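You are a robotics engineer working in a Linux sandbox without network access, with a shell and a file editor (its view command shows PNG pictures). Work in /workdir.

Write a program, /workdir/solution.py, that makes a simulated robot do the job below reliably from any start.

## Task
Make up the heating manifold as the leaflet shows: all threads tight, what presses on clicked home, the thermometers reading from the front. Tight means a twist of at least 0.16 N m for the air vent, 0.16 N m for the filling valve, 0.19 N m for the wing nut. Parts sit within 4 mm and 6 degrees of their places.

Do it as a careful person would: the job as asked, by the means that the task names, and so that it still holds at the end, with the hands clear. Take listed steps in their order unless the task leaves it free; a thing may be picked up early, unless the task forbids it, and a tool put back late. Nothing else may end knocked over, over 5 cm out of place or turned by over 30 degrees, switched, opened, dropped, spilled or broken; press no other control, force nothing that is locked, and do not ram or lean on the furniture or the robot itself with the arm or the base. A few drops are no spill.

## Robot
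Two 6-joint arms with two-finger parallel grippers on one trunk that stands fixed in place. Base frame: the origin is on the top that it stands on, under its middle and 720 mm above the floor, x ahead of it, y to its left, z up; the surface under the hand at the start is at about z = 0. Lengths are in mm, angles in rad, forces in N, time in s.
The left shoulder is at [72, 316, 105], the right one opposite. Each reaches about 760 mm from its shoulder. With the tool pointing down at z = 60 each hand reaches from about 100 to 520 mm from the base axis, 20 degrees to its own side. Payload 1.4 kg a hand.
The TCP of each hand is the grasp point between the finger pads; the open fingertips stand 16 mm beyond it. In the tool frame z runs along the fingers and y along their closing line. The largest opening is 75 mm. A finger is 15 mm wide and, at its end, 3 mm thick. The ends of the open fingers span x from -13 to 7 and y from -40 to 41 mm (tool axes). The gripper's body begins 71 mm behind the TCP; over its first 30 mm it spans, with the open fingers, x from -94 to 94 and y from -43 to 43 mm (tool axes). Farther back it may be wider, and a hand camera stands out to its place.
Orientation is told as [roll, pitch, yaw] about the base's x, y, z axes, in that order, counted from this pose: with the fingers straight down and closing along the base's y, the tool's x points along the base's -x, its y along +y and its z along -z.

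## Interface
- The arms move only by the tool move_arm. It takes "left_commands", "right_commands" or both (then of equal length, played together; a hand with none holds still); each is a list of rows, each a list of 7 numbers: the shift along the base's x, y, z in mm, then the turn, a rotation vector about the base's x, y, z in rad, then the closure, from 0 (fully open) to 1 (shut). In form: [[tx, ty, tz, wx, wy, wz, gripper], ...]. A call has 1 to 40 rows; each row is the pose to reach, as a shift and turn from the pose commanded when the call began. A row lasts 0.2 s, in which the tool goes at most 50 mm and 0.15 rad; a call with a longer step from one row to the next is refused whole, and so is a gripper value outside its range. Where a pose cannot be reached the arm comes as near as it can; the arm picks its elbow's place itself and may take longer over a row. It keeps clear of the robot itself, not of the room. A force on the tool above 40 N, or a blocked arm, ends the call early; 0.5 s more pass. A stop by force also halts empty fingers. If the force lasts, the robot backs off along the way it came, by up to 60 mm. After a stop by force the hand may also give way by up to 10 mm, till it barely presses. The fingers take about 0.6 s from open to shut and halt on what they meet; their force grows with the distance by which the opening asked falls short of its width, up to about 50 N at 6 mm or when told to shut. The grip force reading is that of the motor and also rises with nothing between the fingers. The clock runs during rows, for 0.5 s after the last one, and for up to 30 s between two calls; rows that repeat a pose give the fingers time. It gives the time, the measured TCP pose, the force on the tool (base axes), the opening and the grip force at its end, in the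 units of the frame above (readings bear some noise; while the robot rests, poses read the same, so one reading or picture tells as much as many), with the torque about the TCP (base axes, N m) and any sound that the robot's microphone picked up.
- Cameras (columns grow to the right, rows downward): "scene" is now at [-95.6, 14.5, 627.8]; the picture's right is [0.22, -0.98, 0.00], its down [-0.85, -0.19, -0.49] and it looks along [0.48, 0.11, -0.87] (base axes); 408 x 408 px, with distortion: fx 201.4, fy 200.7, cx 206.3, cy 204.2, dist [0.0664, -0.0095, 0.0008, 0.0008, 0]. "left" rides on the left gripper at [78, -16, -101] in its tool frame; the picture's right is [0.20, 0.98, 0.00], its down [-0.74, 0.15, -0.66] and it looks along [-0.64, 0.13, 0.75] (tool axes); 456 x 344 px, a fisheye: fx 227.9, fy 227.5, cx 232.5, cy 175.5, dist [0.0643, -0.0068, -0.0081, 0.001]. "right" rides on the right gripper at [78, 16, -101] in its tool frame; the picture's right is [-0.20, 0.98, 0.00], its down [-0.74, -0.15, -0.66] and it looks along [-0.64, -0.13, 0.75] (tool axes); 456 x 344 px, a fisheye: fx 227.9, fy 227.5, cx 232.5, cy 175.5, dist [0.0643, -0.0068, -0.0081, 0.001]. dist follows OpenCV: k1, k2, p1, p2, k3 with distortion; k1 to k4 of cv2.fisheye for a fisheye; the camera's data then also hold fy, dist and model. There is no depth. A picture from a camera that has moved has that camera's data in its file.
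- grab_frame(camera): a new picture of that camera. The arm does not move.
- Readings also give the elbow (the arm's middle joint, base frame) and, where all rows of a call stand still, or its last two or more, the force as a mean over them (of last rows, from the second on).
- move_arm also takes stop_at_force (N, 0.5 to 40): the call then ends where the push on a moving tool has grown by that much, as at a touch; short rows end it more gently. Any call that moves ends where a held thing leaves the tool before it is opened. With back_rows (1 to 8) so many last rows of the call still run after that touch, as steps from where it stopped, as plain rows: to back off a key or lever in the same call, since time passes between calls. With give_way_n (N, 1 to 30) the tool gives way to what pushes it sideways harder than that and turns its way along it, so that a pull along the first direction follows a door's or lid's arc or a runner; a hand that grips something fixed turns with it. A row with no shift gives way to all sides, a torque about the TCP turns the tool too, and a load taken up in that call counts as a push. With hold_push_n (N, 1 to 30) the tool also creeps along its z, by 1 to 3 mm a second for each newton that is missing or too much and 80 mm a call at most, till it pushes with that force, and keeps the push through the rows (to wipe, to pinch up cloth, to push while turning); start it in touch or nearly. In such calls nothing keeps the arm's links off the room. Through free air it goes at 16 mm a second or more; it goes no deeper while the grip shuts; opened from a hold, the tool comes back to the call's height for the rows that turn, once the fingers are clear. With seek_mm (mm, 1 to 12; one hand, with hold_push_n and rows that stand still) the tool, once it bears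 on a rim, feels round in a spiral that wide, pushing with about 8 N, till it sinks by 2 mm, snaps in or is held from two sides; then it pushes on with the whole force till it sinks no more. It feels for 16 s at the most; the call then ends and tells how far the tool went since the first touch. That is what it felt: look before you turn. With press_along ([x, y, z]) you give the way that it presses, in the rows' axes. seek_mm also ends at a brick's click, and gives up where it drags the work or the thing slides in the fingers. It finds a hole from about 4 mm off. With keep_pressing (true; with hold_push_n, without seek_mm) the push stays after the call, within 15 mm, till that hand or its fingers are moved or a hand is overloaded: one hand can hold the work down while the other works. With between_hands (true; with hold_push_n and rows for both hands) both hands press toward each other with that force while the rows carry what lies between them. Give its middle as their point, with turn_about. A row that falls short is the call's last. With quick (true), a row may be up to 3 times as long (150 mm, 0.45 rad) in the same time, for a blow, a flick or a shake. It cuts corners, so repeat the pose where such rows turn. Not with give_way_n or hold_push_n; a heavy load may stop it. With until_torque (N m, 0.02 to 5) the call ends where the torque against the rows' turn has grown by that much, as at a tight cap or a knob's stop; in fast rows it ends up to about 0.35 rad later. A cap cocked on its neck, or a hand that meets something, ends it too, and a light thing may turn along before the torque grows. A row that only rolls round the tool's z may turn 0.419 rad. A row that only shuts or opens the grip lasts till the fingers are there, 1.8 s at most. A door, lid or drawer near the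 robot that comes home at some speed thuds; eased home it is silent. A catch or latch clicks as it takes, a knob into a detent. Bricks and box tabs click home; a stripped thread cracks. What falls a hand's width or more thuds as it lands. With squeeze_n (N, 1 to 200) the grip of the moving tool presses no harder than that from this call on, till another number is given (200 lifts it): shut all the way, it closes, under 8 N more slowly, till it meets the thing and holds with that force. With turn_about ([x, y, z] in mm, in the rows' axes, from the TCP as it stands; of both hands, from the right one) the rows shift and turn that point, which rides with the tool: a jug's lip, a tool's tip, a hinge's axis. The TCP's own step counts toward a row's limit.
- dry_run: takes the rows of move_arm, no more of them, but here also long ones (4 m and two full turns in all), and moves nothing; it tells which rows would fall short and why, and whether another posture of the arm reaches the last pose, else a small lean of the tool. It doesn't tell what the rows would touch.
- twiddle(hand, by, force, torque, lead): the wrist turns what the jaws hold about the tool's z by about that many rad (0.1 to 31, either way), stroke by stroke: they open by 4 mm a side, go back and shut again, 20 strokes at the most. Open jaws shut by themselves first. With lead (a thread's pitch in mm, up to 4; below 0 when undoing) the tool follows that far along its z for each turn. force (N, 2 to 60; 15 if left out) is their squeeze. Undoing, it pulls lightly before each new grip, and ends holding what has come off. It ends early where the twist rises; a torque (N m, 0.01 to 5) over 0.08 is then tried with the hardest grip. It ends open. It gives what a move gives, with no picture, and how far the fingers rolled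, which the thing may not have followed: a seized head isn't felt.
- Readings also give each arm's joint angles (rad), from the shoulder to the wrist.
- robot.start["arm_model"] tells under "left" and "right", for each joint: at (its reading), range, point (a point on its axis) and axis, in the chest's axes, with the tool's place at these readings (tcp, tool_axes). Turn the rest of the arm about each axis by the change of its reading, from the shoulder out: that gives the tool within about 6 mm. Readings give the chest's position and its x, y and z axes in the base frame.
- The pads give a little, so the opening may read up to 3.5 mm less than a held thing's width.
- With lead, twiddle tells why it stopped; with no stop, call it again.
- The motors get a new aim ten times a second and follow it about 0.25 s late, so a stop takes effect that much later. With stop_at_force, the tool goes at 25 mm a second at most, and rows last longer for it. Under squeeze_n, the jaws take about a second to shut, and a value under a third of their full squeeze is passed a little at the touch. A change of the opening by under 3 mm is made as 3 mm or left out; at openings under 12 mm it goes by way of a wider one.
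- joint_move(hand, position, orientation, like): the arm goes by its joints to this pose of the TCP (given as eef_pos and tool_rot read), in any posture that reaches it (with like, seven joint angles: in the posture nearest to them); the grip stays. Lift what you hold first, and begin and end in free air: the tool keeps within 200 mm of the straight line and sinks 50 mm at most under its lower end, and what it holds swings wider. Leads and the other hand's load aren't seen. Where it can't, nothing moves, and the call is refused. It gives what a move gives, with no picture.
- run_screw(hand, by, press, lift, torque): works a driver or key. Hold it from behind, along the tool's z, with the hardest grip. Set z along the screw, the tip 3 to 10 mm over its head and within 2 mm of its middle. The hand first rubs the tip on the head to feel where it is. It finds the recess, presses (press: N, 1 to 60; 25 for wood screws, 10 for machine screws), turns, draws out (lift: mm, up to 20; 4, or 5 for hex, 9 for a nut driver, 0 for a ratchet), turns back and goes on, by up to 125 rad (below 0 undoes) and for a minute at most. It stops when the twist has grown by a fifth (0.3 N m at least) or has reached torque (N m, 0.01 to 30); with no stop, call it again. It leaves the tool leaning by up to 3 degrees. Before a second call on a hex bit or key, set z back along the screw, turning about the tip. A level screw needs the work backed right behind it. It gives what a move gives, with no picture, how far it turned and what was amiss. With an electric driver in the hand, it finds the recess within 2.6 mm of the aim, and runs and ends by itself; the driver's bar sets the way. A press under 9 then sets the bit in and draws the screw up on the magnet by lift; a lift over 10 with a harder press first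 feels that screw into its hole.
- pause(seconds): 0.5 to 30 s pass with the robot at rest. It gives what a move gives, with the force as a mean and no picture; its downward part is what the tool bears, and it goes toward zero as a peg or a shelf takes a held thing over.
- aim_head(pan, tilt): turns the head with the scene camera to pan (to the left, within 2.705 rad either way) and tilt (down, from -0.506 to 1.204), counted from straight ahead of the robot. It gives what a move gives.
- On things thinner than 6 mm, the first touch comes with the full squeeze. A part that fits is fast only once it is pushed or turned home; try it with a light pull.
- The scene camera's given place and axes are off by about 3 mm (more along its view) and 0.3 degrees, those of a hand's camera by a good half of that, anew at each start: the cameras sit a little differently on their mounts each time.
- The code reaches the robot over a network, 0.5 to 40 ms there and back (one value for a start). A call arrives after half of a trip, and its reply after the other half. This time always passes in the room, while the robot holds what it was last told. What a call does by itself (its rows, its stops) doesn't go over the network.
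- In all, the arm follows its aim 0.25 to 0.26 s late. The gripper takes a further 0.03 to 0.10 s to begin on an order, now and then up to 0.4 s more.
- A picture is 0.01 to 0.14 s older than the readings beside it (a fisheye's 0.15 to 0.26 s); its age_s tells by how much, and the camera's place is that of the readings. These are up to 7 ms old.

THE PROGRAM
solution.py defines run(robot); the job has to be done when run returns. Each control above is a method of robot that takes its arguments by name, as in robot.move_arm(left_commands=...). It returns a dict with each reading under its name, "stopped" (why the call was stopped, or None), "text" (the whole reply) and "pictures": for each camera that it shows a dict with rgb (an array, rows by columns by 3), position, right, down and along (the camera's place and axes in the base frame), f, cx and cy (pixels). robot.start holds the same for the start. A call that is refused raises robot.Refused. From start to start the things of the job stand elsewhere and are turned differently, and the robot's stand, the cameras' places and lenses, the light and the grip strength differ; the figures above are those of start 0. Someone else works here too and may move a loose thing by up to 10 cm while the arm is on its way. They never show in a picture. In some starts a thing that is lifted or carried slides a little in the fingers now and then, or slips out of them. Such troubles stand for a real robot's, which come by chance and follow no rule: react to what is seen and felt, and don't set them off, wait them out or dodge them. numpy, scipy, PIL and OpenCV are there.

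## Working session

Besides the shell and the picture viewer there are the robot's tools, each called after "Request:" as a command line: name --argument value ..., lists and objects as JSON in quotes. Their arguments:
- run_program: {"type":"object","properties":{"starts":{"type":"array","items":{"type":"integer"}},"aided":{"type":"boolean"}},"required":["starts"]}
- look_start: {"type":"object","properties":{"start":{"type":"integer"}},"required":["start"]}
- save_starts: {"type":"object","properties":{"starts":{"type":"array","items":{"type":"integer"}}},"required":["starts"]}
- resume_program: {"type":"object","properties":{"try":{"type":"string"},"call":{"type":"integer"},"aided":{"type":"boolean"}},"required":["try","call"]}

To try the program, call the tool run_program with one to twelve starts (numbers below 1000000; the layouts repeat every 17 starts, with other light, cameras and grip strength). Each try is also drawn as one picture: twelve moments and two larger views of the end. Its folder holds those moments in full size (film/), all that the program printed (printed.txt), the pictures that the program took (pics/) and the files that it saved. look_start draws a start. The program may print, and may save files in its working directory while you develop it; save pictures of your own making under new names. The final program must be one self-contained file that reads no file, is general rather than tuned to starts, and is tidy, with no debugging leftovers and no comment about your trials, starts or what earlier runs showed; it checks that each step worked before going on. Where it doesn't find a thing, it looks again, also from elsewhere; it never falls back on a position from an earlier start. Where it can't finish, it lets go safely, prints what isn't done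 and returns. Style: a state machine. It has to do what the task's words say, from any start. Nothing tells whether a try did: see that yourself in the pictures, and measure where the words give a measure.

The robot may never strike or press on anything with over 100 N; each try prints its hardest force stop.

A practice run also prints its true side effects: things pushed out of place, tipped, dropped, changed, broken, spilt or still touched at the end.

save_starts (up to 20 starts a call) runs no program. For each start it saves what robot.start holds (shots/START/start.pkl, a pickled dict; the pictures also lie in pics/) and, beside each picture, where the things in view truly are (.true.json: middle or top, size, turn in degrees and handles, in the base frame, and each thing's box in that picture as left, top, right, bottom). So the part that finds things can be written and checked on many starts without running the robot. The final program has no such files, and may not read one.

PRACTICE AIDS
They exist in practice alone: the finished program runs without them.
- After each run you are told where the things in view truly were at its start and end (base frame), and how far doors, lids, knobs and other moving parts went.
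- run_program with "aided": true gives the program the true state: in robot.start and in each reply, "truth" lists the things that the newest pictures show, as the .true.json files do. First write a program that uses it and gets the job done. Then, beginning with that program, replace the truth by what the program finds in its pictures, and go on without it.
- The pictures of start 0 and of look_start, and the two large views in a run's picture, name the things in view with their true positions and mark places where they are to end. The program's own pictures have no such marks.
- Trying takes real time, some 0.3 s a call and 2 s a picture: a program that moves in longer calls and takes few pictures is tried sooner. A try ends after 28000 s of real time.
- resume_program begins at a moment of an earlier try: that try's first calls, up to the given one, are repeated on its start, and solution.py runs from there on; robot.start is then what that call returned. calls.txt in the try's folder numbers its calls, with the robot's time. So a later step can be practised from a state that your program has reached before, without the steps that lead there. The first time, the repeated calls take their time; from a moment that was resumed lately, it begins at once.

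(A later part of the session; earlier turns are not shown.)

```bash
cd /workdir; cat src/c_parts.py
```

```text
# ------------------------------------------------------------------------------ the parts and the hand
# A part's frame has its origin in the middle of its underside and z up, as it sits in the finished manifold.
# The manifold's frame lies on the table between the two bars, with x away from the robot.

PLATE_TOP, RAIL_TOP, STUD_TOP = 4.0, 21.0, 81.0
BAR_X, STUD_Y, END_Y, UNIT_X = 55.0, 120.0, 160.0, 114.3
STUD_TIPS = np.array([(0, y, STUD_TOP) for y in (-STUD_Y, STUD_Y)])
CIRCUITS = (75.0, 25.0, -25.0, -75.0)
BAR_TOP, BLOCK_TOP, DIAL_TOP = 39.0, 42.0, 26.1
CLAMP_UNDER, CLAMP_TOP = 11.0, 17.0
BAR_Z = RAIL_TOP - 2.0
CLAMP_Z = BAR_Z + BAR_TOP - CLAMP_UNDER


def plate_solids():
    top = PLATE_TOP
    solids = [box(-90, 145, -150, 150, 0, top, GREY), box(30, 80, -100, 100, top, top + 0.1, RED),
              box(-80, -30, -100, 100, top, top + 0.1, BLUE)]
    for y in (-STUD_Y, STUD_Y):
        solids += [box(-84, 84, y - 10, y + 10, top, RAIL_TOP, DARK), barrel(4, RAIL_TOP, STUD_TOP, STEEL, y=y)]
        solids += [box(x - 3.5, x + 3.5, y - 10, y + 10, RAIL_TOP, 37.8, DARK) for x in (-78.4, -31.7, 31.7, 78.4)]
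    for s in (-1, 1):
        solids += [box(UNIT_X + 22.8 * s, UNIT_X + 25.5 * s, -58.5, 58.5, top, 10.3, DARK),
                   box(UNIT_X - 22.8, UNIT_X + 22.8, 55.8 * s, 58.5 * s, top, 10.3, DARK)]
    return solids


def bar_solids(colour, spigot):
    solids = [prism(chamfered(18, 18, 5) + (0, 21), 1, -133, 133, STEEL)]
    for s in (-1, 1):
        solids += [prism(chamfered(21, 21, 4.8) + (0, 21), 1, 133 * s, 181.7 * s, colour),
                   barrel(5.1, BLOCK_TOP, 51.7, BRASS, y=END_Y * s)]
    for y in CIRCUITS:
        solids += [barrel(spigot, BAR_TOP, 47.3, BRASS, y=y)]
        solids += moved([barrel(12.3, 18, 26, BRASS, sides=6), barrel(10.2, 26, 37.4, BRASS)],
                        shift(0, y, 21) @ spin(EY, -pi / 2))
    return solids + moved([barrel(14, 181.7, 200, BRASS, sides=6)], shift(z=21) @ spin(EX, -pi / 2))


def unit_solids():
    wall, top = (np.insert(chamfered(22 - e, 55 - e, 2), 2, z, 1) for e, z in ((0, 31.6), (1.1, 32.7)))
    return [prism(wall[:, :2], 2, 0, 31.6, WHITE), Solid(wall, top, WHITE), box(-8, 8, -40, 40, 32.7, 33, DARK)]


def clamp_solids():
    return [box(-78, 78, -10, 10, CLAMP_TOP - 0.4, CLAMP_TOP, GREY), barrel(5, CLAMP_TOP, CLAMP_TOP + 0.05, HOLE),
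            box(-77.9, 77.9, -9.9, 9.9, CLAMP_UNDER, CLAMP_TOP - 0.4, ANY)] + [
            box(x - 1, x + 1, -9.9, 9.9, 0, CLAMP_UNDER, ANY) for x in (-76.9, 76.9)]


def nut_solids():
    wing = np.array([(7, 1.9), (16.2, 5.9), (21.9, 14.6), (20.5, 22.4), (14.2, 21.9), (7, 11)])
    return ([barrel(9, 0, 11.8, CHROME), barrel(4.35, -0.05, 11.85, CHROME)]
            + [prism(wing * (s, 1), 0, -1.9, 1.9, CHROME) for s in (-1, 1)])


def turned(colour, *profile):
    """A round body whose outline runs through these pairs of radius and height."""
    return [barrel(r0, z0, z1, colour, top=r1) for (r0, z0), (r1, z1) in zip(profile, profile[1:])]


def thermometer_solids(colour):
    return ([barrel(10, 0, 10.8, ANY)] + turned(colour, (20, 10.8), (20, 24.4), (18.5, 25.9))
            + [barrel(17.3, 25.9, DIAL_TOP, WHITE)])


METER = ([barrel(13.2, 0, 7, RED)] + turned(RED, (13.8, 7), (13.8, 16.4), (12, 18.3))
         + [barrel(7.8, 18.3, 53.7, ANY), barrel(8.3, 53.7, 55.9, RED)])
ACTUATOR = ([barrel(17.8, 0, 9.7, GREY)] + turned(WHITE, (17.2, 9.7), (20, 12.4), (20, 42.8), (16.7, 46.1))
            + [barrel(10.5, 46.1, 49, BLUE)])
VALVE = [barrel(13.7, 0, 21.4, BRASS, sides=6), barrel(14.9, 23.6, 42.2, BLUE)]
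VENT = ([barrel(13, 0, 12.4, BRASS, sides=6)] + turned(BRASS, (13.3, 12.4), (16.5, 15.6), (16.5, 47.1), (14.8, 48.8))
        + [barrel(4.7, 48.8, 57, DARK)])
LEAFLET = Shape(moved([box(0, 303, -211, 211, -3, 0, WHITE)], spin(EY, -pi / 3)), 6)


def grasp(point, azimuth, tilt, depth, roll=0.0):
    """The tool pose that has this point of a part between the pads, depth behind the fingertips."""
    return (shift(*point) @ spin(EZ, azimuth) @ pose(R=TOOL_DOWN) @ spin(EY, tilt) @ spin(EX, roll)
            @ shift(depth / 4 - 2, 0, depth - FINGERTIP))


class Kind:
    """One sort of part: its shape, how it can lie, where it can be held, and how it is joined.

    keys are points with a telling colour, patches its red and blue pieces. holds are (point, azimuth of the closing
    line, width, depth); the azimuth is None where the part is round. turns is the number of ways round that it may sit.
    heights are how far over its seat it rests on the rim, and how far at most once it has entered. leans are the tilts
    of its axis in which it can lie, the steady one first, and topple is the tilt, in steps of GRASP_STEP, from which it
    just rights itself when it is stood up. margin is the least gap between the fingers and what stands out beside a
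    hold, and beyond how much too far from the camera the held part is apt to be seen. askew lists the turns about the
    upright and the rolls with which a long part can still be taken.
    """

    def __init__(self, name, count, solids, keys, holds, joint, turns, heights, leans=(), topple=0.0, weight=0.6,
                 margin=0.0, beyond=0.0, askew=((0,), (-0.45, -0.3, -0.15, 0.15, 0.3, 0.45))):
        self.name, self.count, self.keys, self.joint, (self.entry, self.lodged) = name, count, keys, joint, heights
        self.shape, self.weight, self.beyond = Shape(solids, 1.5 if leans else 2.5), weight, beyond
        self.size = self.shape.high - self.shape.low
        self.middle = np.array([0, 0, self.size[2] / 2])
        self.skin = self.shape.skin(260)
        self.patches = [self.shape.skin(80, list(run)) for colour, run in
                        itertools.groupby(range(len(solids)), lambda k: solids[k].colour) if colour in (RED, BLUE)]
        self.round = holds[0][1] is None
        self.turns = np.array([spin(EZ, 2 * pi * k / turns) for k in range(turns)])
        self.alike, self.dial = self.round and turns > 1, self.round and turns == 1
        self.mix_ups = [np.eye(4)] if self.round or turns == 2 else [np.eye(4), spin(EZ, pi)] if turns == 1 else self.turns[:12:2]
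        self.rests = [np.eye(4)]
        for lean in leans:
            lying = spin(EY, lean) @ shift(z=-self.middle[2])
            self.rests.append(shift(z=-apply(lying, self.shape.corners)[:, 2].min()) @ lying)
        self.leaning_costs = 4 * (np.arange(math.ceil(topple) + 1) / max(topple, 1)) ** 1.5
        self.hull = spread_out(np.vstack([self.shape.corners[::3], self.skin[0]]), 150, 7)
        self._list_grasps(holds, margin, *askew)

    def _list_grasps(self, holds, margin, skews, rolls):
        """Tool poses in the part's frame. Those that differ only by a turn of a round part share a family.

        A loose grasp takes a lying part from any side, or a long one askew; it is only good for fetching a far part.
        first is the first grasp of each family, steeper the family that is one step nearer to the part's axis.
        """
        def clear(G, width):
            return self.shape.distance(apply(G, hand_balls('right', width + 5 + 2 * margin)[:, :3])).min() > margin

        lies = len(self.rests) > 1
        rows, steps, around, skin = [], 18 if lies else 8, np.arange(24) * pi / 12, self.shape.skin(2000)[0]
        for (point, azimuth, width, depth), k in itertools.product(holds, range(-steps, steps + 1)):
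            family = len(rows)
            for a in around if azimuth is None else (azimuth, azimuth + pi):
                G = grasp(point, a, k * GRASP_STEP, depth)
                if self.round or clear(G, width):
                    rows.append((G, width, family if self.alike else len(rows), False))
        point, azimuth, _, depth = holds[0]
        if lies:
            point, depth, azimuths, rolls = apply(self.rests[-1], self.middle), 6, around, (0, -0.15, 0.15)
        else:
            azimuths = () if self.round else np.add.outer((azimuth, azimuth + pi), skews).ravel()
        for a, tilt, roll in itertools.product(azimuths, 0.855 * np.sin(np.linspace(-1.4, 1.4, 15)), rolls):
            G = inverse(self.rests[-1]) @ grasp(point, a, tilt, depth, roll)
            p = apply(inverse(G), skin)
            width = 2 * math.ceil(np.abs(p[(np.abs(p[:, 0]) < (30 if lies else 7)) & (p[:, 2] < FINGERTIP + 2), 1]).max() - 0.3)
            lift = max(0.0, 1 - apply(self.rests[-1] @ G, hand_balls('right', width + 16)[:8, :3])[:, 2].min())
            if width < OPEN - 14 and lift < 4 and (lies or clear(G, width)):
                rows.append((inverse(self.rests[-1]) @ shift(z=lift) @ self.rests[-1] @ G, width, len(rows), True))
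        self.grasps, self.widths, family, self.loose = (np.array(column) for column in zip(*rows))
        _, self.first, self.family = np.unique(family, return_index=True, return_inverse=True)
        self.steeper = np.arange(len(self.first))
        if lies:
            firm = np.nonzero(~self.loose[self.first])[0]
            axes = self.grasps[self.first[firm], :3, :3]
            tilted = axes @ np.array([rotation(EY * -np.sign(round(R[2, 0], 6)) * GRASP_STEP) for R in axes])
            self.steeper[firm] = firm[np.linalg.norm(tilted[:, None] - axes, axis=(2, 3)).argmin(1)]

    def levelled(self, T):
        """The same pose, but for a turn about the part's own axis that can't be seen."""
        if abs(T[2, 2]) > 0.7 or not (self.round or T[2, 0] > 0):
            return T
        return T @ spin(EZ, math.atan2(-T[2, 1], -T[2, 0]) if self.round else pi)


SIDE = {'right': 1, 'left': -1}
OPEN = 75.0
FINGERTIP, GRASP_STEP = 15.0, pi / 24
FINGER = ((14.2, -3.2, 7.1, -0.3, 2.7), (7.5, -11.8, 6.7, 0.0, 4.0), (-11.1, -28.6, 6.7, 0.9, 6.3),
          (-44.2, -56.1, 7.2, 2.4, 17.8), (-68.0, -85.0, 10.0, 3.0, 23.0))
TOOL_DOWN = np.diag([-1.0, 1.0, -1.0])
CAMERA = np.array([86.0, 17.0, -110.0])


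def finger_rings(opening, s):
    """Cross-sections of a finger; FINGER lists height, back, front, inner face and thickness of each."""
    return np.array([[(back, s * (opening / 2 + inner + t * thick), z), (front, s * (opening / 2 + inner + u * thick), z)][k]
                     for z, back, front, inner, thick in FINGER
                     for k, t, u in ((0, 0, 0), (1, 0, 0), (1, 0, 1), (0, 0.8, 0))]).reshape(-1, 4, 3)


@functools.lru_cache(None)
def hand_shape(opening):
    solids = [box(-94, 16, -46, 46, -95, -68, HAND, edges=False), barrel(30, -170, -95, HAND, x=-44, edges=False)]
    for s in (-1, 1):
        rings = finger_rings(opening, s)
        solids += [Solid(rings[k], rings[k + 1], HAND, edges=k < 3) for k in range(len(rings) - 1)]
    return Shape(solids)


@functools.lru_cache(None)
def hand_balls(hand, opening):
    """Balls (x, y, z, radius in the tool's frame) that stand for the hand in tests of clearance."""
    balls = []
    for s in (-1, 1):
        rings = finger_rings(opening, s)
        for level in (0, 1, 1.4, 1.8, 2.2, 2.6, 3, 3.5, 4):
            k = min(int(level), 3)
            a, b, c, d = rings[k] + (level - k) * (rings[k + 1] - rings[k])
            across = np.linspace(0, 1, 2 if level < 1 else 3 if level < 2 else 4)[:, None]
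            balls += [(*p, 0) for p in [*(a + across * (b - a)), *(d + across * (c - d))] + [(a + d) / 2] * (level > 2)]
    balls += [(x, y, -81, r) for x, r in ((-91, 18), (-42, 12), (-2, 12)) for y in (r - 44, 0, 44 - r)]
    balls += [(-44, 0, z, 32) for z in (-115, -150)]
    lens = CAMERA * (1, SIDE[hand], 1)
    balls += [(*lens, 19)] + [(*(lens + t * ((-14, 0, -125) - lens)), 9) for t in (0.35, 0.65)]
    return np.array(balls)


def bar_kind(name, colour, spigot):
    return Kind(name, 1, bar_solids(colour, spigot), [((0, y, 21), colour) for y in (-157, 157)],
                [((0, 0, 27.5), pi / 2, 36, 8)], 'lay', 1, (18, 4.8), weight=6.8, margin=3.5)


def thermometer_kind(name, colour):
    return Kind(name, 1, thermometer_solids(colour), [((0, 0, 26), WHITE)], [((0, 0, 19), None, 40, 8)],
                'press', 1, (10.8, 9.2))


KINDS = {kind.name: kind for kind in (
    bar_kind('red bar', RED, 7.5), bar_kind('blue bar', BLUE, 11.7),
    Kind('control unit', 1, unit_solids(), [((0, 0, 33), DARK)], [((0, 0, 22), pi / 2, 44, 10)],
         'press', 2, (6.3, 4.7), weight=2.2),
    Kind('clamp', 2, clamp_solids(), [((0, 0, 17), GREY)], [((0, 0, 15), 0, 20, 8)], 'lay', 2, (23.4, 6),
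         askew=((-0.75, -0.5, -0.25, 0.25, 0.5, 0.75), (-0.1, 0, 0.1))),
    Kind('actuator', 4, ACTUATOR, [((0, 0, 27), WHITE)], [((0, 0, 28), None, 40, 9)], 'press', 24, (10, 5.8), [1.58], 3),
    thermometer_kind('red thermometer', RED), thermometer_kind('blue thermometer', BLUE),
    Kind('air vent', 1, VENT, [((0, 0, 30), BRASS)], [((0, 0, 31), None, 33, 9)],
         'screw', 24, (9.7, 4.3), [1.58], 1.5, beyond=1.1),
    Kind('filling valve', 1, VALVE, [((0, 0, 33), BLUE)], [((0, 0, 32), None, 30, 8)],
         'screw', 24, (9.9, 4.3), [pi / 2], 2, beyond=1.6),
    Kind('flow meter', 4, METER, [((0, 0, 9), RED)], [((0, 0, 12.5), None, 28, 7)],
         'press', 24, (9.3, 4.7), [1.71], 2, beyond=0.8),
    Kind('wing nut', 2, nut_solids(), [((0, 0, 8), CHROME)], [((0, 0, 16.8), 0, 44, 5), ((0, 0, 7.5), pi / 2, 18, 5)],
         'screw', 24, (17.6, 12), [2.0, pi / 2], 4))}
```

```bash
cd /workdir; cat src/g_room.py; cat dev/p2.py
```

```text
# ------------------------------------------------------------------------- what is known of the bench

HEAD_POST = np.array([(0.0, 0.0, 0.0), (-96.0, 14.0, 628.0)])
PARKED = np.array([-1.0, -0.15, 1.25, 1.1, pi / 2, 0.0])


class Body:
    """A thing on the bench. A part has a kind, and a place once it sits on the manifold.

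    picture and fit tell how it was first seen, failures lists the hands and tool poses that didn't get hold of it,
    stays are the poses in which it has been set down, and surprises counts how often it lay otherwise than thought.
    """

    def __init__(self, shape, T, kind=None, merit=0.0):
        self.shape, self.pose, self.kind, self.merit = shape, T, kind, merit
        self.place = self.picture = self.fit = None
        self.views, self.failures, self.stays, self.surprises = [], [], [], 0

    @property
    def middle(self):
        return apply(self.pose, self.kind.middle)

    @property
    def rest(self):
        return min(self.kind.rests, key=lambda rest: abs(math.acos(rest[2, 2]) - angle_between(self.pose[:3, 2], EZ)))

    def overlaps(self, other):
        points = apply(inverse(self.pose) @ other.pose, other.kind.skin[0])
        return (self.shape.distance(points, 5.0) < 3).mean() > 0.22 or length(self.middle - other.middle) < 18

    def settled(self, eye, floor=0.0):
        """Its pose, levelled and slid along the line of sight from eye till it rests at the height floor."""
        axis = 0 if self.rest is self.kind.rests[0] else 2
        rest, ray = shift(z=floor) @ self.rest, self.middle - eye
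        middle = apply(rest, self.kind.middle)
        yaw = heading(self.pose[:3, axis]) - heading(rest[:3, axis])
        return shift(*(eye + ray * (middle[2] - eye[2]) / ray[2])) @ spin(EZ, yaw) @ shift(*-middle) @ rest


class Place:
    """Where a part of this kind goes, in this step of the leaflet: on the plate, or on the bar that has the place base.

    turn is the way round that the part is put, seen its seat as last seen, in the frame of an arm's readings, and
    sight the level direction in which the camera then looked at it. turned is how far the part has been screwed on.
    """

    def __init__(self, step, name, base, x, y, z, label=None):
        self.step, self.kind, self.base, self.local, self.label = step, KINDS[name], base, shift(x, y, z), label or name
        self.part, self.turn, self.seen, self.sight = None, np.eye(4), None, EX
        self.fast, self.done, self.tries, self.turned = False, False, 0, 0.0

    @property
    def threaded(self):
        return self.part is not None and self.turned > 2

    def pose(self, plate):
        if self.base is None:
            return plate.pose @ self.local
        return (self.base.part.pose if self.base.done else self.base.pose(plate)) @ self.local


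def leaflet_places():
    """The places of all parts, in the leaflet's order."""
    red, blue = Place(3, 'red bar', None, BAR_X, 0, BAR_Z), Place(3, 'blue bar', None, -BAR_X, 0, BAR_Z)
    places = [Place(2, 'control unit', None, UNIT_X, 0, PLATE_TOP), red, blue]
    for step, name, z in ((4, 'clamp', CLAMP_Z), (5, 'wing nut', CLAMP_Z + CLAMP_TOP)):
        places += [Place(step, name, None, 0, -side * STUD_Y, z, f'{hand} {name}') for hand, side in SIDE.items()]
    for step, name, bar in ((6, 'flow meter', red), (7, 'actuator', blue)):
        places += [Place(step, name, bar, 0, y, BAR_TOP, f'{name} {k + 1}') for k, y in enumerate(CIRCUITS)]
    ends = ((8, 'red thermometer', red, 1), (8, 'blue thermometer', blue, 1), (9, 'filling valve', blue, -1), (9, 'air vent', red, -1))
    return places + [Place(step, name, bar, 0, side * END_Y, BLOCK_TOP) for step, name, bar, side in ends]


def in_camera(picture, bodies):
    return [(body.shape, inverse(picture.pose) @ body.pose) for body in bodies]


def segment_distance(p, a, b):
    t = np.clip(((p - a) * (b - a)).sum(-1) / ((b - a) ** 2).sum(-1), 0, 1)
    return np.linalg.norm(p - a - t[..., None] * (b - a), axis=-1)


class Sweep:
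    """A picture made ready for searching: a grid of rays, and which of them none of the bodies accounts for.

    Without bodies it only serves to measure.
    """

    def __init__(self, picture, bodies):
        self.picture, self.pitch = picture, 3 if picture.fisheye else 1
        self.uv = np.stack(np.meshgrid(*[np.arange(0, n, self.pitch) for n in picture.size]), -1)
        self.open = picture.inside(self.uv)
        if bodies is not None:
            self.rays = picture.rays(self.uv.reshape(-1, 2))
            self.hide(picture.hand + in_camera(picture, bodies))

    def hide(self, bodies):
        index = np.nonzero(self.open.ravel())[0]
        self.open.ravel()[index[first_hit(bodies, self.rays[index])[1] >= 0]] = False

    def shows(self, uv):
        x, y = (np.clip(np.rint(uv[..., k] / self.pitch).astype(int), 0, self.open.shape[1 - k] - 1) for k in (0, 1))
        return self.open[y, x]

    def spots(self, colour, height, wanted, pitch):
        """Places on the bench where a point at this height would show in this colour."""
        picture = self.picture
        rays = self.rays[(self.open & (picture.suit(self.uv, colour) > 0.45)).ravel()] @ picture.pose[:3, :3].T
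        rays = rays[rays[:, 2] < -0.35]
        p = picture.pose[:3, 3] + rays * (height - picture.pose[2, 3]) / rays[:, 2:]
        return np.unique(np.rint(p[wanted(p)] * (1, 1, 0) / pitch), axis=0) * pitch

    def scores(self, skin, T, spots):
        """For a shape at T above each spot: the area that shows in the right colours, and its share of all."""
        picture, (point, normal, colour, area) = self.picture, skin
        point, normal, camera = apply(T, point), normal @ T[:3, :3].T, inverse(picture.pose)
        facing = unit(picture.pose[:3, 3] - spots) @ normal.T
        centre = apply(camera, spots).astype(np.float32)[:, None]
        uv, rim = (picture.pixels(centre + (p @ camera[:3, :3].T).astype(np.float32)) for p in (point, point + 5 * normal))
        front = np.maximum(facing, 0) * (colour != ANY)
        right = (front * self.shows(uv) * (2 * picture.suit(uv, colour) - 1)).sum(1)
        spill = ((np.abs(facing) < 0.3) * self.shows(rim) * picture.suit(rim, colour)).sum(1)
        return (right - 0.5 * spill) * area, right / (front.sum(1) + 1e-6)

    def guesses(self, skin, rest, key, colour, yaws, wanted, pitch=5.0, count=6, apart=20.0):
        """The likeliest poses of a shape that rests in this way, by colour alone; two headings for each place."""
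        key = apply(rest, key)
        spots = self.spots(colour, key[2], wanted, pitch)
        if not len(spots):
            return []
        turns = [spin(EZ, yaw) @ shift(-key[0], -key[1]) @ rest for yaw in yaws]
        if len(spots) > 60 and len(turns) > 1:
            rough = [column[::4] for column in skin[:3]] + [skin[3]]
            best = np.max([self.scores(rough, T, spots)[0] for T in turns], 0)
            spots = spots[np.argsort(-best)[:max(60, 25 * count)]]
        score, share = np.array([self.scores(skin, T, spots) for T in turns]).transpose(1, 0, 2)
        found = []
        for _ in range(count):
            turn, spot = np.unravel_index(np.argmax(score), score.shape)
            if score[turn, spot] <= 0:
                break
            near = np.linalg.norm(spots - spots[spot], axis=1) < apart
            other = np.where(np.outer(np.abs(wrap(yaws - yaws[turn])) > 1, near), score, -np.inf)
            pairs = [(turn, spot), np.unravel_index(np.argmax(other), score.shape)]
            pairs = pairs[:1 + (other.max() > 0.5 * score[turn, spot])]
            found += [shift(*spots[s]) @ turns[t] for t, s in pairs if share[t, s] > 0.12]
            score[:, near] = -np.inf
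        return found

    def parts(self, kind, wanted, bodies, count=6, floor=0.0, pitch=5.0):
        """Parts of this kind that the picture may show, the most convincing first."""
        picture, found = self.picture, []
        others = picture.hand + in_camera(picture, bodies)
        for rest, (key, colour) in itertools.product(kind.rests, kind.keys):
            span = pi if len(kind.turns) == 2 else 2 * pi
            yaws = np.arange(0, span, min(pi / 12, 12 / kind.size.max()))
            yaws = yaws[:1] if kind.round and rest is kind.rests[0] else yaws
            for T in self.guesses(kind.skin, shift(z=floor) @ rest, key, colour, yaws, wanted, pitch, count):
                part = self.measure(kind, T, others, spans=(7, 4, 2.5, 2) if picture.fisheye else (3, 2, 1.5))
                if part.merit > 0.12:
                    found.append(part)
        return sorted(found, key=lambda part: -part.merit)

    def measure(self, kind, T, others, spans):
        """The part fitted to the picture from the resting pose T on, with a merit from 0 to 1."""
        picture = self.picture
        roll = 0.2 if abs(T[2, 2]) < 0.5 else 0.01
        along = unit(np.cross(np.cross(EZ, T[:3, 2]), EZ)) if roll > 0.1 else EX
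        axes = picture.pose[:3, :3].T @ np.array([along, np.cross(EZ, along), EZ]).T
        T = inverse(picture.pose) @ T
        prior = information([12, 12, 2.0, roll, 0.06 if len(kind.rests) > 2 else 0.015, 0.3], axes, T[:3, :3] @ kind.middle)
        fit = fit_edges(picture, kind.shape, T, prior, others, spans=spans)
        T = kind.levelled(picture.pose @ fit.pose)
        spot = T[None, :3, 3] * (1, 1, 0)
        share = self.scores(kind.skin, shift(*-spot[0]) @ T, spot)[1][0]
        for patch in kind.patches:
            share *= 0.15 + 0.85 * ramp(self.scores(patch, shift(*-spot[0]) @ T, spot)[1][0], -0.7, -0.1)
        if CHROME in kind.shape.colour:
            share *= (ramp(share, 0.1, 0.55) * ramp(fit.bare, 0.2, 0.7) * min(1.0, fit.count / 36)) ** 2
        part = Body(kind.shape, T, kind, fit.support ** 2 * math.sqrt(max(share, 0)) * min(1.0, fit.count / 18))
        part.picture, part.fit = picture, fit
        return part


def colour_share(picture, kind, T, others):
    """How well what shows of a part at T (camera axes) suits its colours, and how much of it shows."""
    point, normal, colour, _ = kind.skin
    p = apply(T, point)
    front, uv = np.maximum(-(unit(p) * (normal @ T[:3, :3].T)).sum(1), 0) * (colour != ANY), picture.pixels(p)
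    shown = front * picture.inside(uv) * (first_hit([(kind.shape, T)] + others, unit(p))[0] > np.linalg.norm(p, axis=1) - 1.5)
    return shown @ picture.suit(uv, colour) / (shown.sum() + 1e-6), shown.sum() / front.sum()


def dial_heading(picture, T):
    """The pose of a thermometer, turned so that its x axis points to the top of the dial, and how clear that is."""
    r, a = np.meshgrid(np.arange(2, 16.1, 0.5), np.radians(np.arange(360)), indexing='ij')
    x, y = r * np.cos(a), r * np.sin(a)
    p = apply(inverse(picture.pose) @ T, np.stack([x, y, 0 * x + DIAL_TOP], -1))
    seen = first_hit(picture.hand, unit(p.reshape(-1, 3)))[0].reshape(r.shape) > np.linalg.norm(p, axis=-1)
    uv = picture.pixels(p)
    light = picture.colour_at(uv).min(-1)
    ink = np.clip(1 - light / np.median(light, 1, keepdims=True), 0, 0.5) * seen
    ticks = (r > 12.5) * (np.abs(wrap(a)) < 2.3) * np.exp(-(r * wrap(a, pi / 6)) ** 2)
    text = np.exp(-((x + 9) / 3.3) ** 4 - (y / 4.8) ** 4)
    needle = (r < 10.5) * np.exp(-(r * wrap(a - 1.49)) ** 2)
    marks = (2 * ticks + 0.5 * text + needle) * np.sqrt(r)
    marks, ink = (v - v.mean(1, keepdims=True) for v in (marks, ink * np.sqrt(r)))
    match = np.fft.irfft((np.fft.rfft(ink) * np.fft.rfft(marks).conj()).sum(0)) / (length(ink) * length(marks) + 1e-9)
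    return T @ spin(EZ, np.radians(np.argmax(match))), float(match.max()) * (picture.inside(uv).mean() > 0.97)


class Room:
    """The plate, the leaflet, the parts and the two arms, and how much room they leave.

    phantoms are parts that were thought to be seen but were not there on a closer look.
    """

    def __init__(self, arms):
        self.arms, self.parts, self.phantoms = arms, [], []
        self.plate = self.leaflet = None

    def bodies(self, without=None):
        carried = [arm.load for arm in self.arms]
        return [body for body in [self.plate, self.leaflet] + self.parts
                if body is not None and body is not without and body not in carried]

    def gap(self, points, without=None, reach=45.0, bench=True):
        """Distance of points from the bench and what stands on it."""
        gap = np.minimum(points[:, 2], reach) if bench else np.full(len(points), reach)
        for body in self.bodies(without):
            radius = length(body.shape.high - body.shape.low) / 2 + reach
            centre = apply(body.pose, (body.shape.high + body.shape.low) / 2)
            near = np.nonzero(((points - centre) ** 2).sum(1) < radius ** 2)[0]
            if len(near):
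                gap[near] = np.minimum(gap[near], body.shape.distance(apply(inverse(body.pose), points[near]), reach))
        return gap

    def robot_gap(self, arm, points, centres):
        """Distance of points (n, m, 3) from the head's post, the arm's own base and upper arm, and the other arm."""
        shoulder, elbow = centres[:, None, 0], centres[:, None, 1]
        limbs = [(*HEAD_POST, 48), (shoulder, elbow, 32), (shoulder, shoulder + EZ, 54)]
        for other in self.arms:
            limbs.append((arm_base(other.hand) * (1, 1, 0), arm_base(other.hand) * (1, 1, 0.75), 60 if other is arm else 50))
            if other is not arm:
                T, chain = other.tool(PARKED, links=True)
                chain = [*chain, T[:3, 3]]
                limbs += [(a, b, r) for a, b, r in zip(chain, chain[1:], (70, 55, 45, 125))]
        return np.min([segment_distance(points, a, b) - r for a, b, r in limbs], 0)

    def clearance(self, arm, q, opening, without=None, load=None, tips=0.0, most=19.0):
        """For each posture in q, the least gap between the arm, with its load (points, tool axes), and all else.

        tips is allowed in addition between the fingers and the bench top; gaps over most are not told apart.
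        """
        if not len(q):
            return np.zeros(0)
        T, centres = arm.tool(q, links=True)
        balls = hand_balls(arm.hand, round(opening))
        if load is not None:
            balls = np.vstack([balls, np.c_[load, np.zeros(len(load))]])
        points, radius = apply(T, balls[:, :3]), balls[:, 3]
        own = (self.robot_gap(arm, points, centres) - radius).min(1)
        if self.plate is not None:
            studs = apply(inverse(T) @ self.plate.pose, STUD_TIPS).reshape(-1, 3)
            gap = hand_shape(round(opening)).distance(studs, 65.0) - 4 - 5 * ramp(-studs[:, 2], 25, 45)
            own = np.minimum(own, gap.reshape(len(q), -1).min(1))
        t = np.array([0.3, 0.6, 1.0])[:, None]
        links = np.concatenate([centres[:, 1:2] + t * (centres[:, 2:3] - centres[:, 1:2]), centres[:, 3:]], 1)
        own = np.minimum(own, (segment_distance(links, *HEAD_POST) - 85).min(1))
        points, radius = np.concatenate([points, links], 1), np.r_[radius, np.full(4, 36.0)]
        gap = self.gap(points.reshape(-1, 3), without, most + 36).reshape(len(q), -1)
        gap = np.where((gap == points[..., 2]) & (radius == 0), gap + tips, gap)
        return np.minimum(own, (gap - radius).min(1))

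    def on_bench(self, p):
        """Which points lie where a loose part could be, within the arms' reach and before the leaflet."""
        flat = p[:, :2]
        reach = np.min([np.linalg.norm(flat - arm_base(hand)[:2], axis=1) for hand in SIDE], 0)
        ok = (reach < 730) & (reach > 60) & (flat[:, 0] > 40) & (np.abs(flat[:, 1]) < 720)
        if self.leaflet is not None:
            local = apply(inverse(self.leaflet.pose), p)
            ok &= (local[:, 0] < 0) | (np.abs(local[:, 1]) > 211)
        return ok & (np.linalg.norm(flat, axis=1) > 60)

    def from_bars(self, p):
        """How far points lie outside the patch of bench that the two bars cover in the end."""
        local = apply(inverse(self.plate.pose), p)[..., :2] - (0, 9)
        return np.linalg.norm(np.maximum(np.abs(local) - (76, 191), 0), axis=-1)

    def floor(self, p):
        return PLATE_TOP * (self.plate.shape.distance(apply(inverse(self.plate.pose), p * (1, 1, 0))[None])[0] < 0.5)

    def loose(self, kind=None):
        return [part for part in self.parts if part.place is None and kind in (None, part.kind)]

    def mounted(self):
        return [part for part in self.bodies() if part.place is not None]

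    def doubted(self, part):
        return any(other.kind is part.kind and length(other.middle - part.middle) < 30 for other in self.phantoms)

    def add(self, found):
        """Takes in newly seen parts; of two that claim the same room, the more convincing one stays.

        Little credit goes to what may be a piece of an arm's foot, or of a steel tool at the back of the bench.
        """
        for part in found:
            at_foot = part.kind.weight < 1 and min(length((part.middle - arm_base(hand))[:2]) for hand in SIDE) < 98
            part.merit *= 0.4 if at_foot or self.doubted(part) else 1
            part.merit *= 1 if part.kind.round else 1 - 0.7 * ramp(part.middle[0], 698, 715)
            rivals = [other for other in self.parts if other.overlaps(part) or part.overlaps(other)]
            twin = next((other for other in rivals if other.kind is part.kind and other.rest is part.rest), part)
            part.views = twin.views
            if part.merit > 0.6 and part.kind.size.max() < 120 and all(view is not part.picture for view, _ in part.views):
                part.views.append((part.picture, apply(part.fit.pose, part.kind.middle)))
            if all(other.place is None and other.merit < part.merit for other in rivals):
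                self.parts = [other for other in self.parts if other not in rivals] + [part]

    def keep_best(self):
        """Forgets unconvincing parts of each kind of which too many were seen."""
        ranked = sorted(self.parts, key=lambda part: (part.place is None, -part.merit))
        self.parts = [part for kind in KINDS.values() for rank, part in enumerate(p for p in ranked if p.kind is kind)
                      if rank < kind.count or part.merit > 0.4]
"""p2.py RUN ST N label : the planner's steps in the state logged at picture N"""
from pv import *
r,st,n,label=sys.argv[1],int(sys.argv[2]),int(sys.argv[3]),sys.argv[4]
P=[p for p in pics(r,st) if p['n']>=n and p['state']]
b,arm,pic=job_at(P[0],st=st)
for a in b.arms: a.q=PARKED.copy()
place=next(p for p in b.places if p.label==label)
cw=Planner.cheapest_way;last={}
def spy(kind,poses,visits,tolls,mounts,least):
    t,s=cw(kind,poses,visits,tolls,mounts,least);last.update(t=t,s=s,poses=poses,visits=visits,tolls=tolls,mounts=mounts);last['n']=last.get('n',0)+1;return t,s
Planner.cheapest_way=staticmethod(spy)
for part in b.room.loose(place.kind):
    t0=time.time();last.clear();m=b.planner.plan(part,place.pose(b.room.plate))
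    print(part.kind.name,part.middle.round(),'yaw %.2f lean %.2f'%(heading(part.pose[:3,0]),angle_between(part.pose[:3,2],EZ)),'cost',m and round(m.cost,2),'iters',last['n'],'%.0fs'%(time.time()-t0))
    if m:
        for a,p,f in last['s']:
            T=last['poses'][p] if p>=0 else place.pose(b.room.plate);G=part.kind.grasps[part.kind.first[f]]
            print('   ',b.arms[a].hand,p,T[:3,3].round(),'yaw %.2f lean %.2f'%(heading(T[:3,0]),angle_between(T[:3,2],EZ)),'fam',f,'w',part.kind.widths[part.kind.first[f]],'L'*int(part.kind.loose[part.kind.first[f]]),'tilt %.2f'%angle_between((T@G)[:3,2],-EZ),'c %.2f'%(last['visits'][a,p,f] if p>=0 else last['mounts'][a,f]),'toll %.2f'%last['tolls'][p] if p>0 else '', 'q',b.arms[a].joints(T@G).round(2) if not part.kind.alike else '')
```

```bash
cd /workdir; cat dev/pv.py; sed -n 820,895p runs/020_start56/log.txt | cut -c1-200
```

```text
"""helpers to read a run's logged pictures"""
from tk import *
def records(f):
    f=open(f,'rb');out=[]
    while True:
        try: out.append(pickle.load(f))
        except Exception: return out
def rundir(r,st): return f'/workdir/v/f{st}' if r=='f' else f'/workdir/runs/{int(r):03d}_start{st}'
def pics(r,st): return records(rundir(r,st)+'/pics.pkl')
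def calls(r,st): return records(rundir(r,st)+'/calls.pkl')
def picture(rec):
    d=dict(rec['data']);d['rgb']=cv2.imdecode(d['rgb'],1)[...,::-1];p=Picture(d);p.pose=rec['pose'];p.hand=[(hand_shape(round(rec['width'])),inverse(rec['mount']))];return p
PLATE=Shape(plate_solids(),4)
def bodies_of(state,parts=True):
    B=[Body(PLATE,state['plate']),Body(LEAFLET,state['leaflet'])]
    for n,T,m,place,held in state['parts'] if parts else []:
        if not held: b=Body(KINDS[n].shape,T,KINDS[n],m);b.place=place;B.append(b)
    return B
def shown(rec,state=None,s=1,crop=None):
    p=picture(rec);items=in_camera(p,bodies_of(state or rec['state']))
    if rec['load']: items=[(KINDS[rec['load']].shape,inverse(rec['mount'])@rec['held'])]+items
    return overlay(p,items,s,crop,others=p.hand,allv=True)
def job_at(rec,state=None,st=0):
    """a Job in the state logged with this picture, and the picture"""
    L=state or rec['state'];s0=pickle.load(open(f'/workdir/shots/{st%17}/start.pkl','rb'));b=Job(type('R',(),dict(start=s0,Refused=KeyError)));room=b.room
    room.plate=Body(b.plate,L['plate']);room.leaflet=Body(LEAFLET,L['leaflet']);room.parts=[]
    for a,e in zip(b.arms,L['arms']): a.error,a.mount,a.sense,a.q=e;a.would_pass=lambda p:True
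    arm=next(a for a in b.arms if a.hand==rec['hand']);arm.width=rec['width']
    for n,T,m,pl,h in L['parts']:
        p=Body(KINDS[n].shape,T,KINDS[n],m);room.parts.append(p)
        if pl: p.place=next(x for x in b.places if x.label==pl);p.place.part=p;p.place.done=pl!=L['place']
        if h: arm.load,arm.held=p,rec['held']
    b.place=next((x for x in b.places if x.label==L['place']),None)
    pic=picture(rec);pic.arm=arm;pic.q=rec['q'];return b,arm,pic
def from_checkpoint(r,st,n):
    import io,zlib
    class U(pickle.Unpickler):
        def find_class(s,m,n): return globals()[n] if n in globals() and m!='builtins' and not m.startswith('numpy') else super().find_class(m,n)
        def persistent_load(s,i):
            t,v=i
            return globals()[v] if t=='g' else KINDS[v] if t=='k' else KINDS[v].shape if t=='s' else None
    b,n=U(io.BytesIO(zlib.decompress(open(rundir(r,st)+'/ck_%04d.bin'%n,'rb').read()))).load();b.planner=Planner(b.room)
    for a in b.arms: a.would_pass=lambda p:True
    return b
2479 1507    seated actuator sup 0.946 n 97.6 off [-0.4 0.3 1.8|-0.016 0.012 0.001]
2479 1507 DONE actuator 2
2479 1507 STATE choose
2479 1507 checkpoint 1507
2479 1507 PLAN actuator 3 [474 -265 20.3] merit 0.358 right cost 6.724683 final False tilt 0.664
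2479 1507 STATE pick
2512 1514    remeasure actuator q 0.863 first 0.863 hidden False n 56.9 moved [1.0 -1.6 2.3|-0.000 0.000 -0.002]
2512 1514    remeasure actuator q 0.934 first 0.934 hidden False n 96.1 moved [-2.1 0.3 0.5|0.005 0.001 0.003]
2514 1516    remeasure actuator q 0.88 first 0.88 hidden False n 112 moved [0.2 -0.0 -0.5|0.004 0.001 0.000]
2519 1519   grip actuator above -0.14 off [-0.2 -2.8 -0.4|0.011 -0.005 -0.009] width 38.9 of 40 loose False F 0.27
2521 1521    hold actuator sup 0.935 first 0.935 n 89.9 moved [-1.2 0.1 -0.5|-0.004 -0.003 0.004] w 38.9
2521 1521 STATE set_down
2527 1525    hold actuator sup 0.693 first 0.693 n 67.3 moved [0.6 0.1 -0.7|-0.001 0.012 0.001] w 38.9
2535 1529   set down actuator miss [-0.0 0.4 -0.0|0.002 -0.006 0.000] above 4.49 F 4.61 lean 0
2538 1532    remeasure actuator q 0.584 first 0.584 hidden False n 97.8 moved [1.1 -1.0 1.5|-0.006 0.007 -0.081]
2538 1532 STATE clear
2538 1532 STATE choose
2538 1532 PLAN actuator 3 [259 -125 26] merit 0.934 left cost 0.10218718 final True tilt 0.138
2538 1532 STATE pick
2550 1538    remeasure actuator q 0.87 first 0.87 hidden False n 140 moved [6.7 0.8 -0.0|-0.006 -0.008 -0.028]
2553 1540    remeasure actuator q 0.884 first 0.884 hidden False n 160 moved [-2.8 -1.4 -1.0|0.006 0.004 -0.064]
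2560 1544   grip actuator above -1.2 off [-0.7 0.6 -1.1|-0.011 0.005 -0.013] width 38.6 of 40 loose False F 0.26
2563 1546    hold actuator sup 0.941 first 0.941 n 118 moved [0.4 0.2 0.0|-0.009 0.008 0.001] w 38.6
2563 1546 STATE offer
2568 1550    hold actuator sup 0.908 first 0.908 n 107 moved [0.3 -0.1 -0.2|0.001 0.001 -0.000] w 38.6
2568 1550    manifold sup 0.692 n 471 off [1.0 -2.5 -0.7|0.000 -0.001 0.010]
2568 1550    base sup 0.825 n 88.4 off [0.5 -0.2 0.0|-0.000 -0.002 0.001]
2568 1550    SEEN [0.9 -2.6 35.8|-0.058 -0.086 -0.013] h 37.8 view -1.35
2574 1552    hold actuator sup 0.755 first 0.755 n 89.1 moved [-0.2 -0.1 0.1|0.003 -0.003 -0.000] w 38.6
2574 1552    manifold sup 0.678 n 480 off [1.4 -3.2 -0.6|-0.004 0.000 0.009]
2574 1552    base sup 0.864 n 98 off [0.5 0.1 -0.0|0.000 0.004 0.001]
2574 1552    SEEN [-0.5 -2.1 20.5|-0.031 -0.051 -0.013] h 21.9 view -1.37
2581 1554   steered [0.056 0.194 0 0.011 0.025 0.033] from [1.3 1.4 0.0|0.012 0.022 0.013] spot [-0 -0] drift [-0 0]
2585 1556   lowered [-1.1 0.7 1.8|0.005 -0.007 -0.034] F 3.47
2585 1557    hold actuator sup 0.776 first 0.776 n 63.7 moved [-0.3 -0.1 0.0|-0.000 -0.006 0.000] w 38.6
2585 1557    manifold sup 0.651 n 437 off [0.6 -4.1 -0.9|-0.006 -0.001 0.009]
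2585 1557    base sup 0.816 n 84.5 off [0.3 0.1 -0.1|0.001 -0.001 0.004]
2585 1557    SEEN [-0.5 0.2 2.4|0.001 -0.001 -0.037] h 2.2 view -1.45
2585 1557 STATE fasten
2590 1558      press 8 F 6.13 z 59.1 
2592 1559      press 11 F 9.82 z 58.8 
2593 1560      press 14 F 12.2 z 58.4 
2594 1561      press 17 F 15.2 z 58.1 
2596 1562     ! move_arm heard: snap
2596 1562      press 20 F 20.1 z 56.9 snap
2598 1564    hold actuator sup 0.747 first 0.747 n 52.4 moved [0.5 0.0 -0.1|0.003 0.008 -0.001] w 38.6
2598 1564    manifold sup 0.658 n 445 off [0.4 -3.1 -1.7|-0.005 0.002 0.011]
2598 1564    base sup 0.78 n 81 off [0.2 0.0 -0.1|0.001 -0.001 0.004]
2598 1564    SEEN [-0.0 0.9 1.1|0.009 0.002 -0.036] h 0.471 view -1.45
2604 1566 STATE check
2604 1567    manifold sup 0.701 n 617 off [-0.6 -4.6 -1.5|-0.005 0.007 0.006]
2604 1567    base sup 0.818 n 93 off [0.5 0.1 -0.1|0.001 0.001 0.001]
2604 1567    seated actuator sup 0.906 n 105 off [-0.5 0.4 1.9|-0.014 0.002 0.003]
2604 1567 DONE actuator 3
2604 1567 STATE choose
2604 1567 checkpoint 1567
2604 1567 NO PLAN actuator 4 [array([ 473.258, -366.407,   22.597])]
2604 1567 STATE search
2630 1573 STATE choose
2630 1573 NO PLAN actuator 4 [array([ 471.233, -365.077,   20.268])]
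2630 1573 STATE search
2647 1577 STATE choose
2647 1577 NO PLAN actuator 4 [array([ 472.187, -366.366,   20.268])]
2647 1577 STATE search
2672 1585 STATE choose
2672 1585 NO PLAN actuator 4 [array([ 472.461, -365.308,   20.268])]
2672 1585 STATE search
2690 1589 STATE choose
2690 1589 NO PLAN actuator 4 [array([ 471.984, -363.853,   20.268])]
2690 1589 STATE search
2708 1593 STATE choose
2708 1593 NO PLAN actuator 4 [array([ 471.461, -365.942,   20.268])]
2708 1593 STATE search
2733 1601 STATE choose
2733 1601 NO PLAN actuator 4 [array([ 470.366, -366.2  ,   20.268])]
2733 1601 STATE search
```

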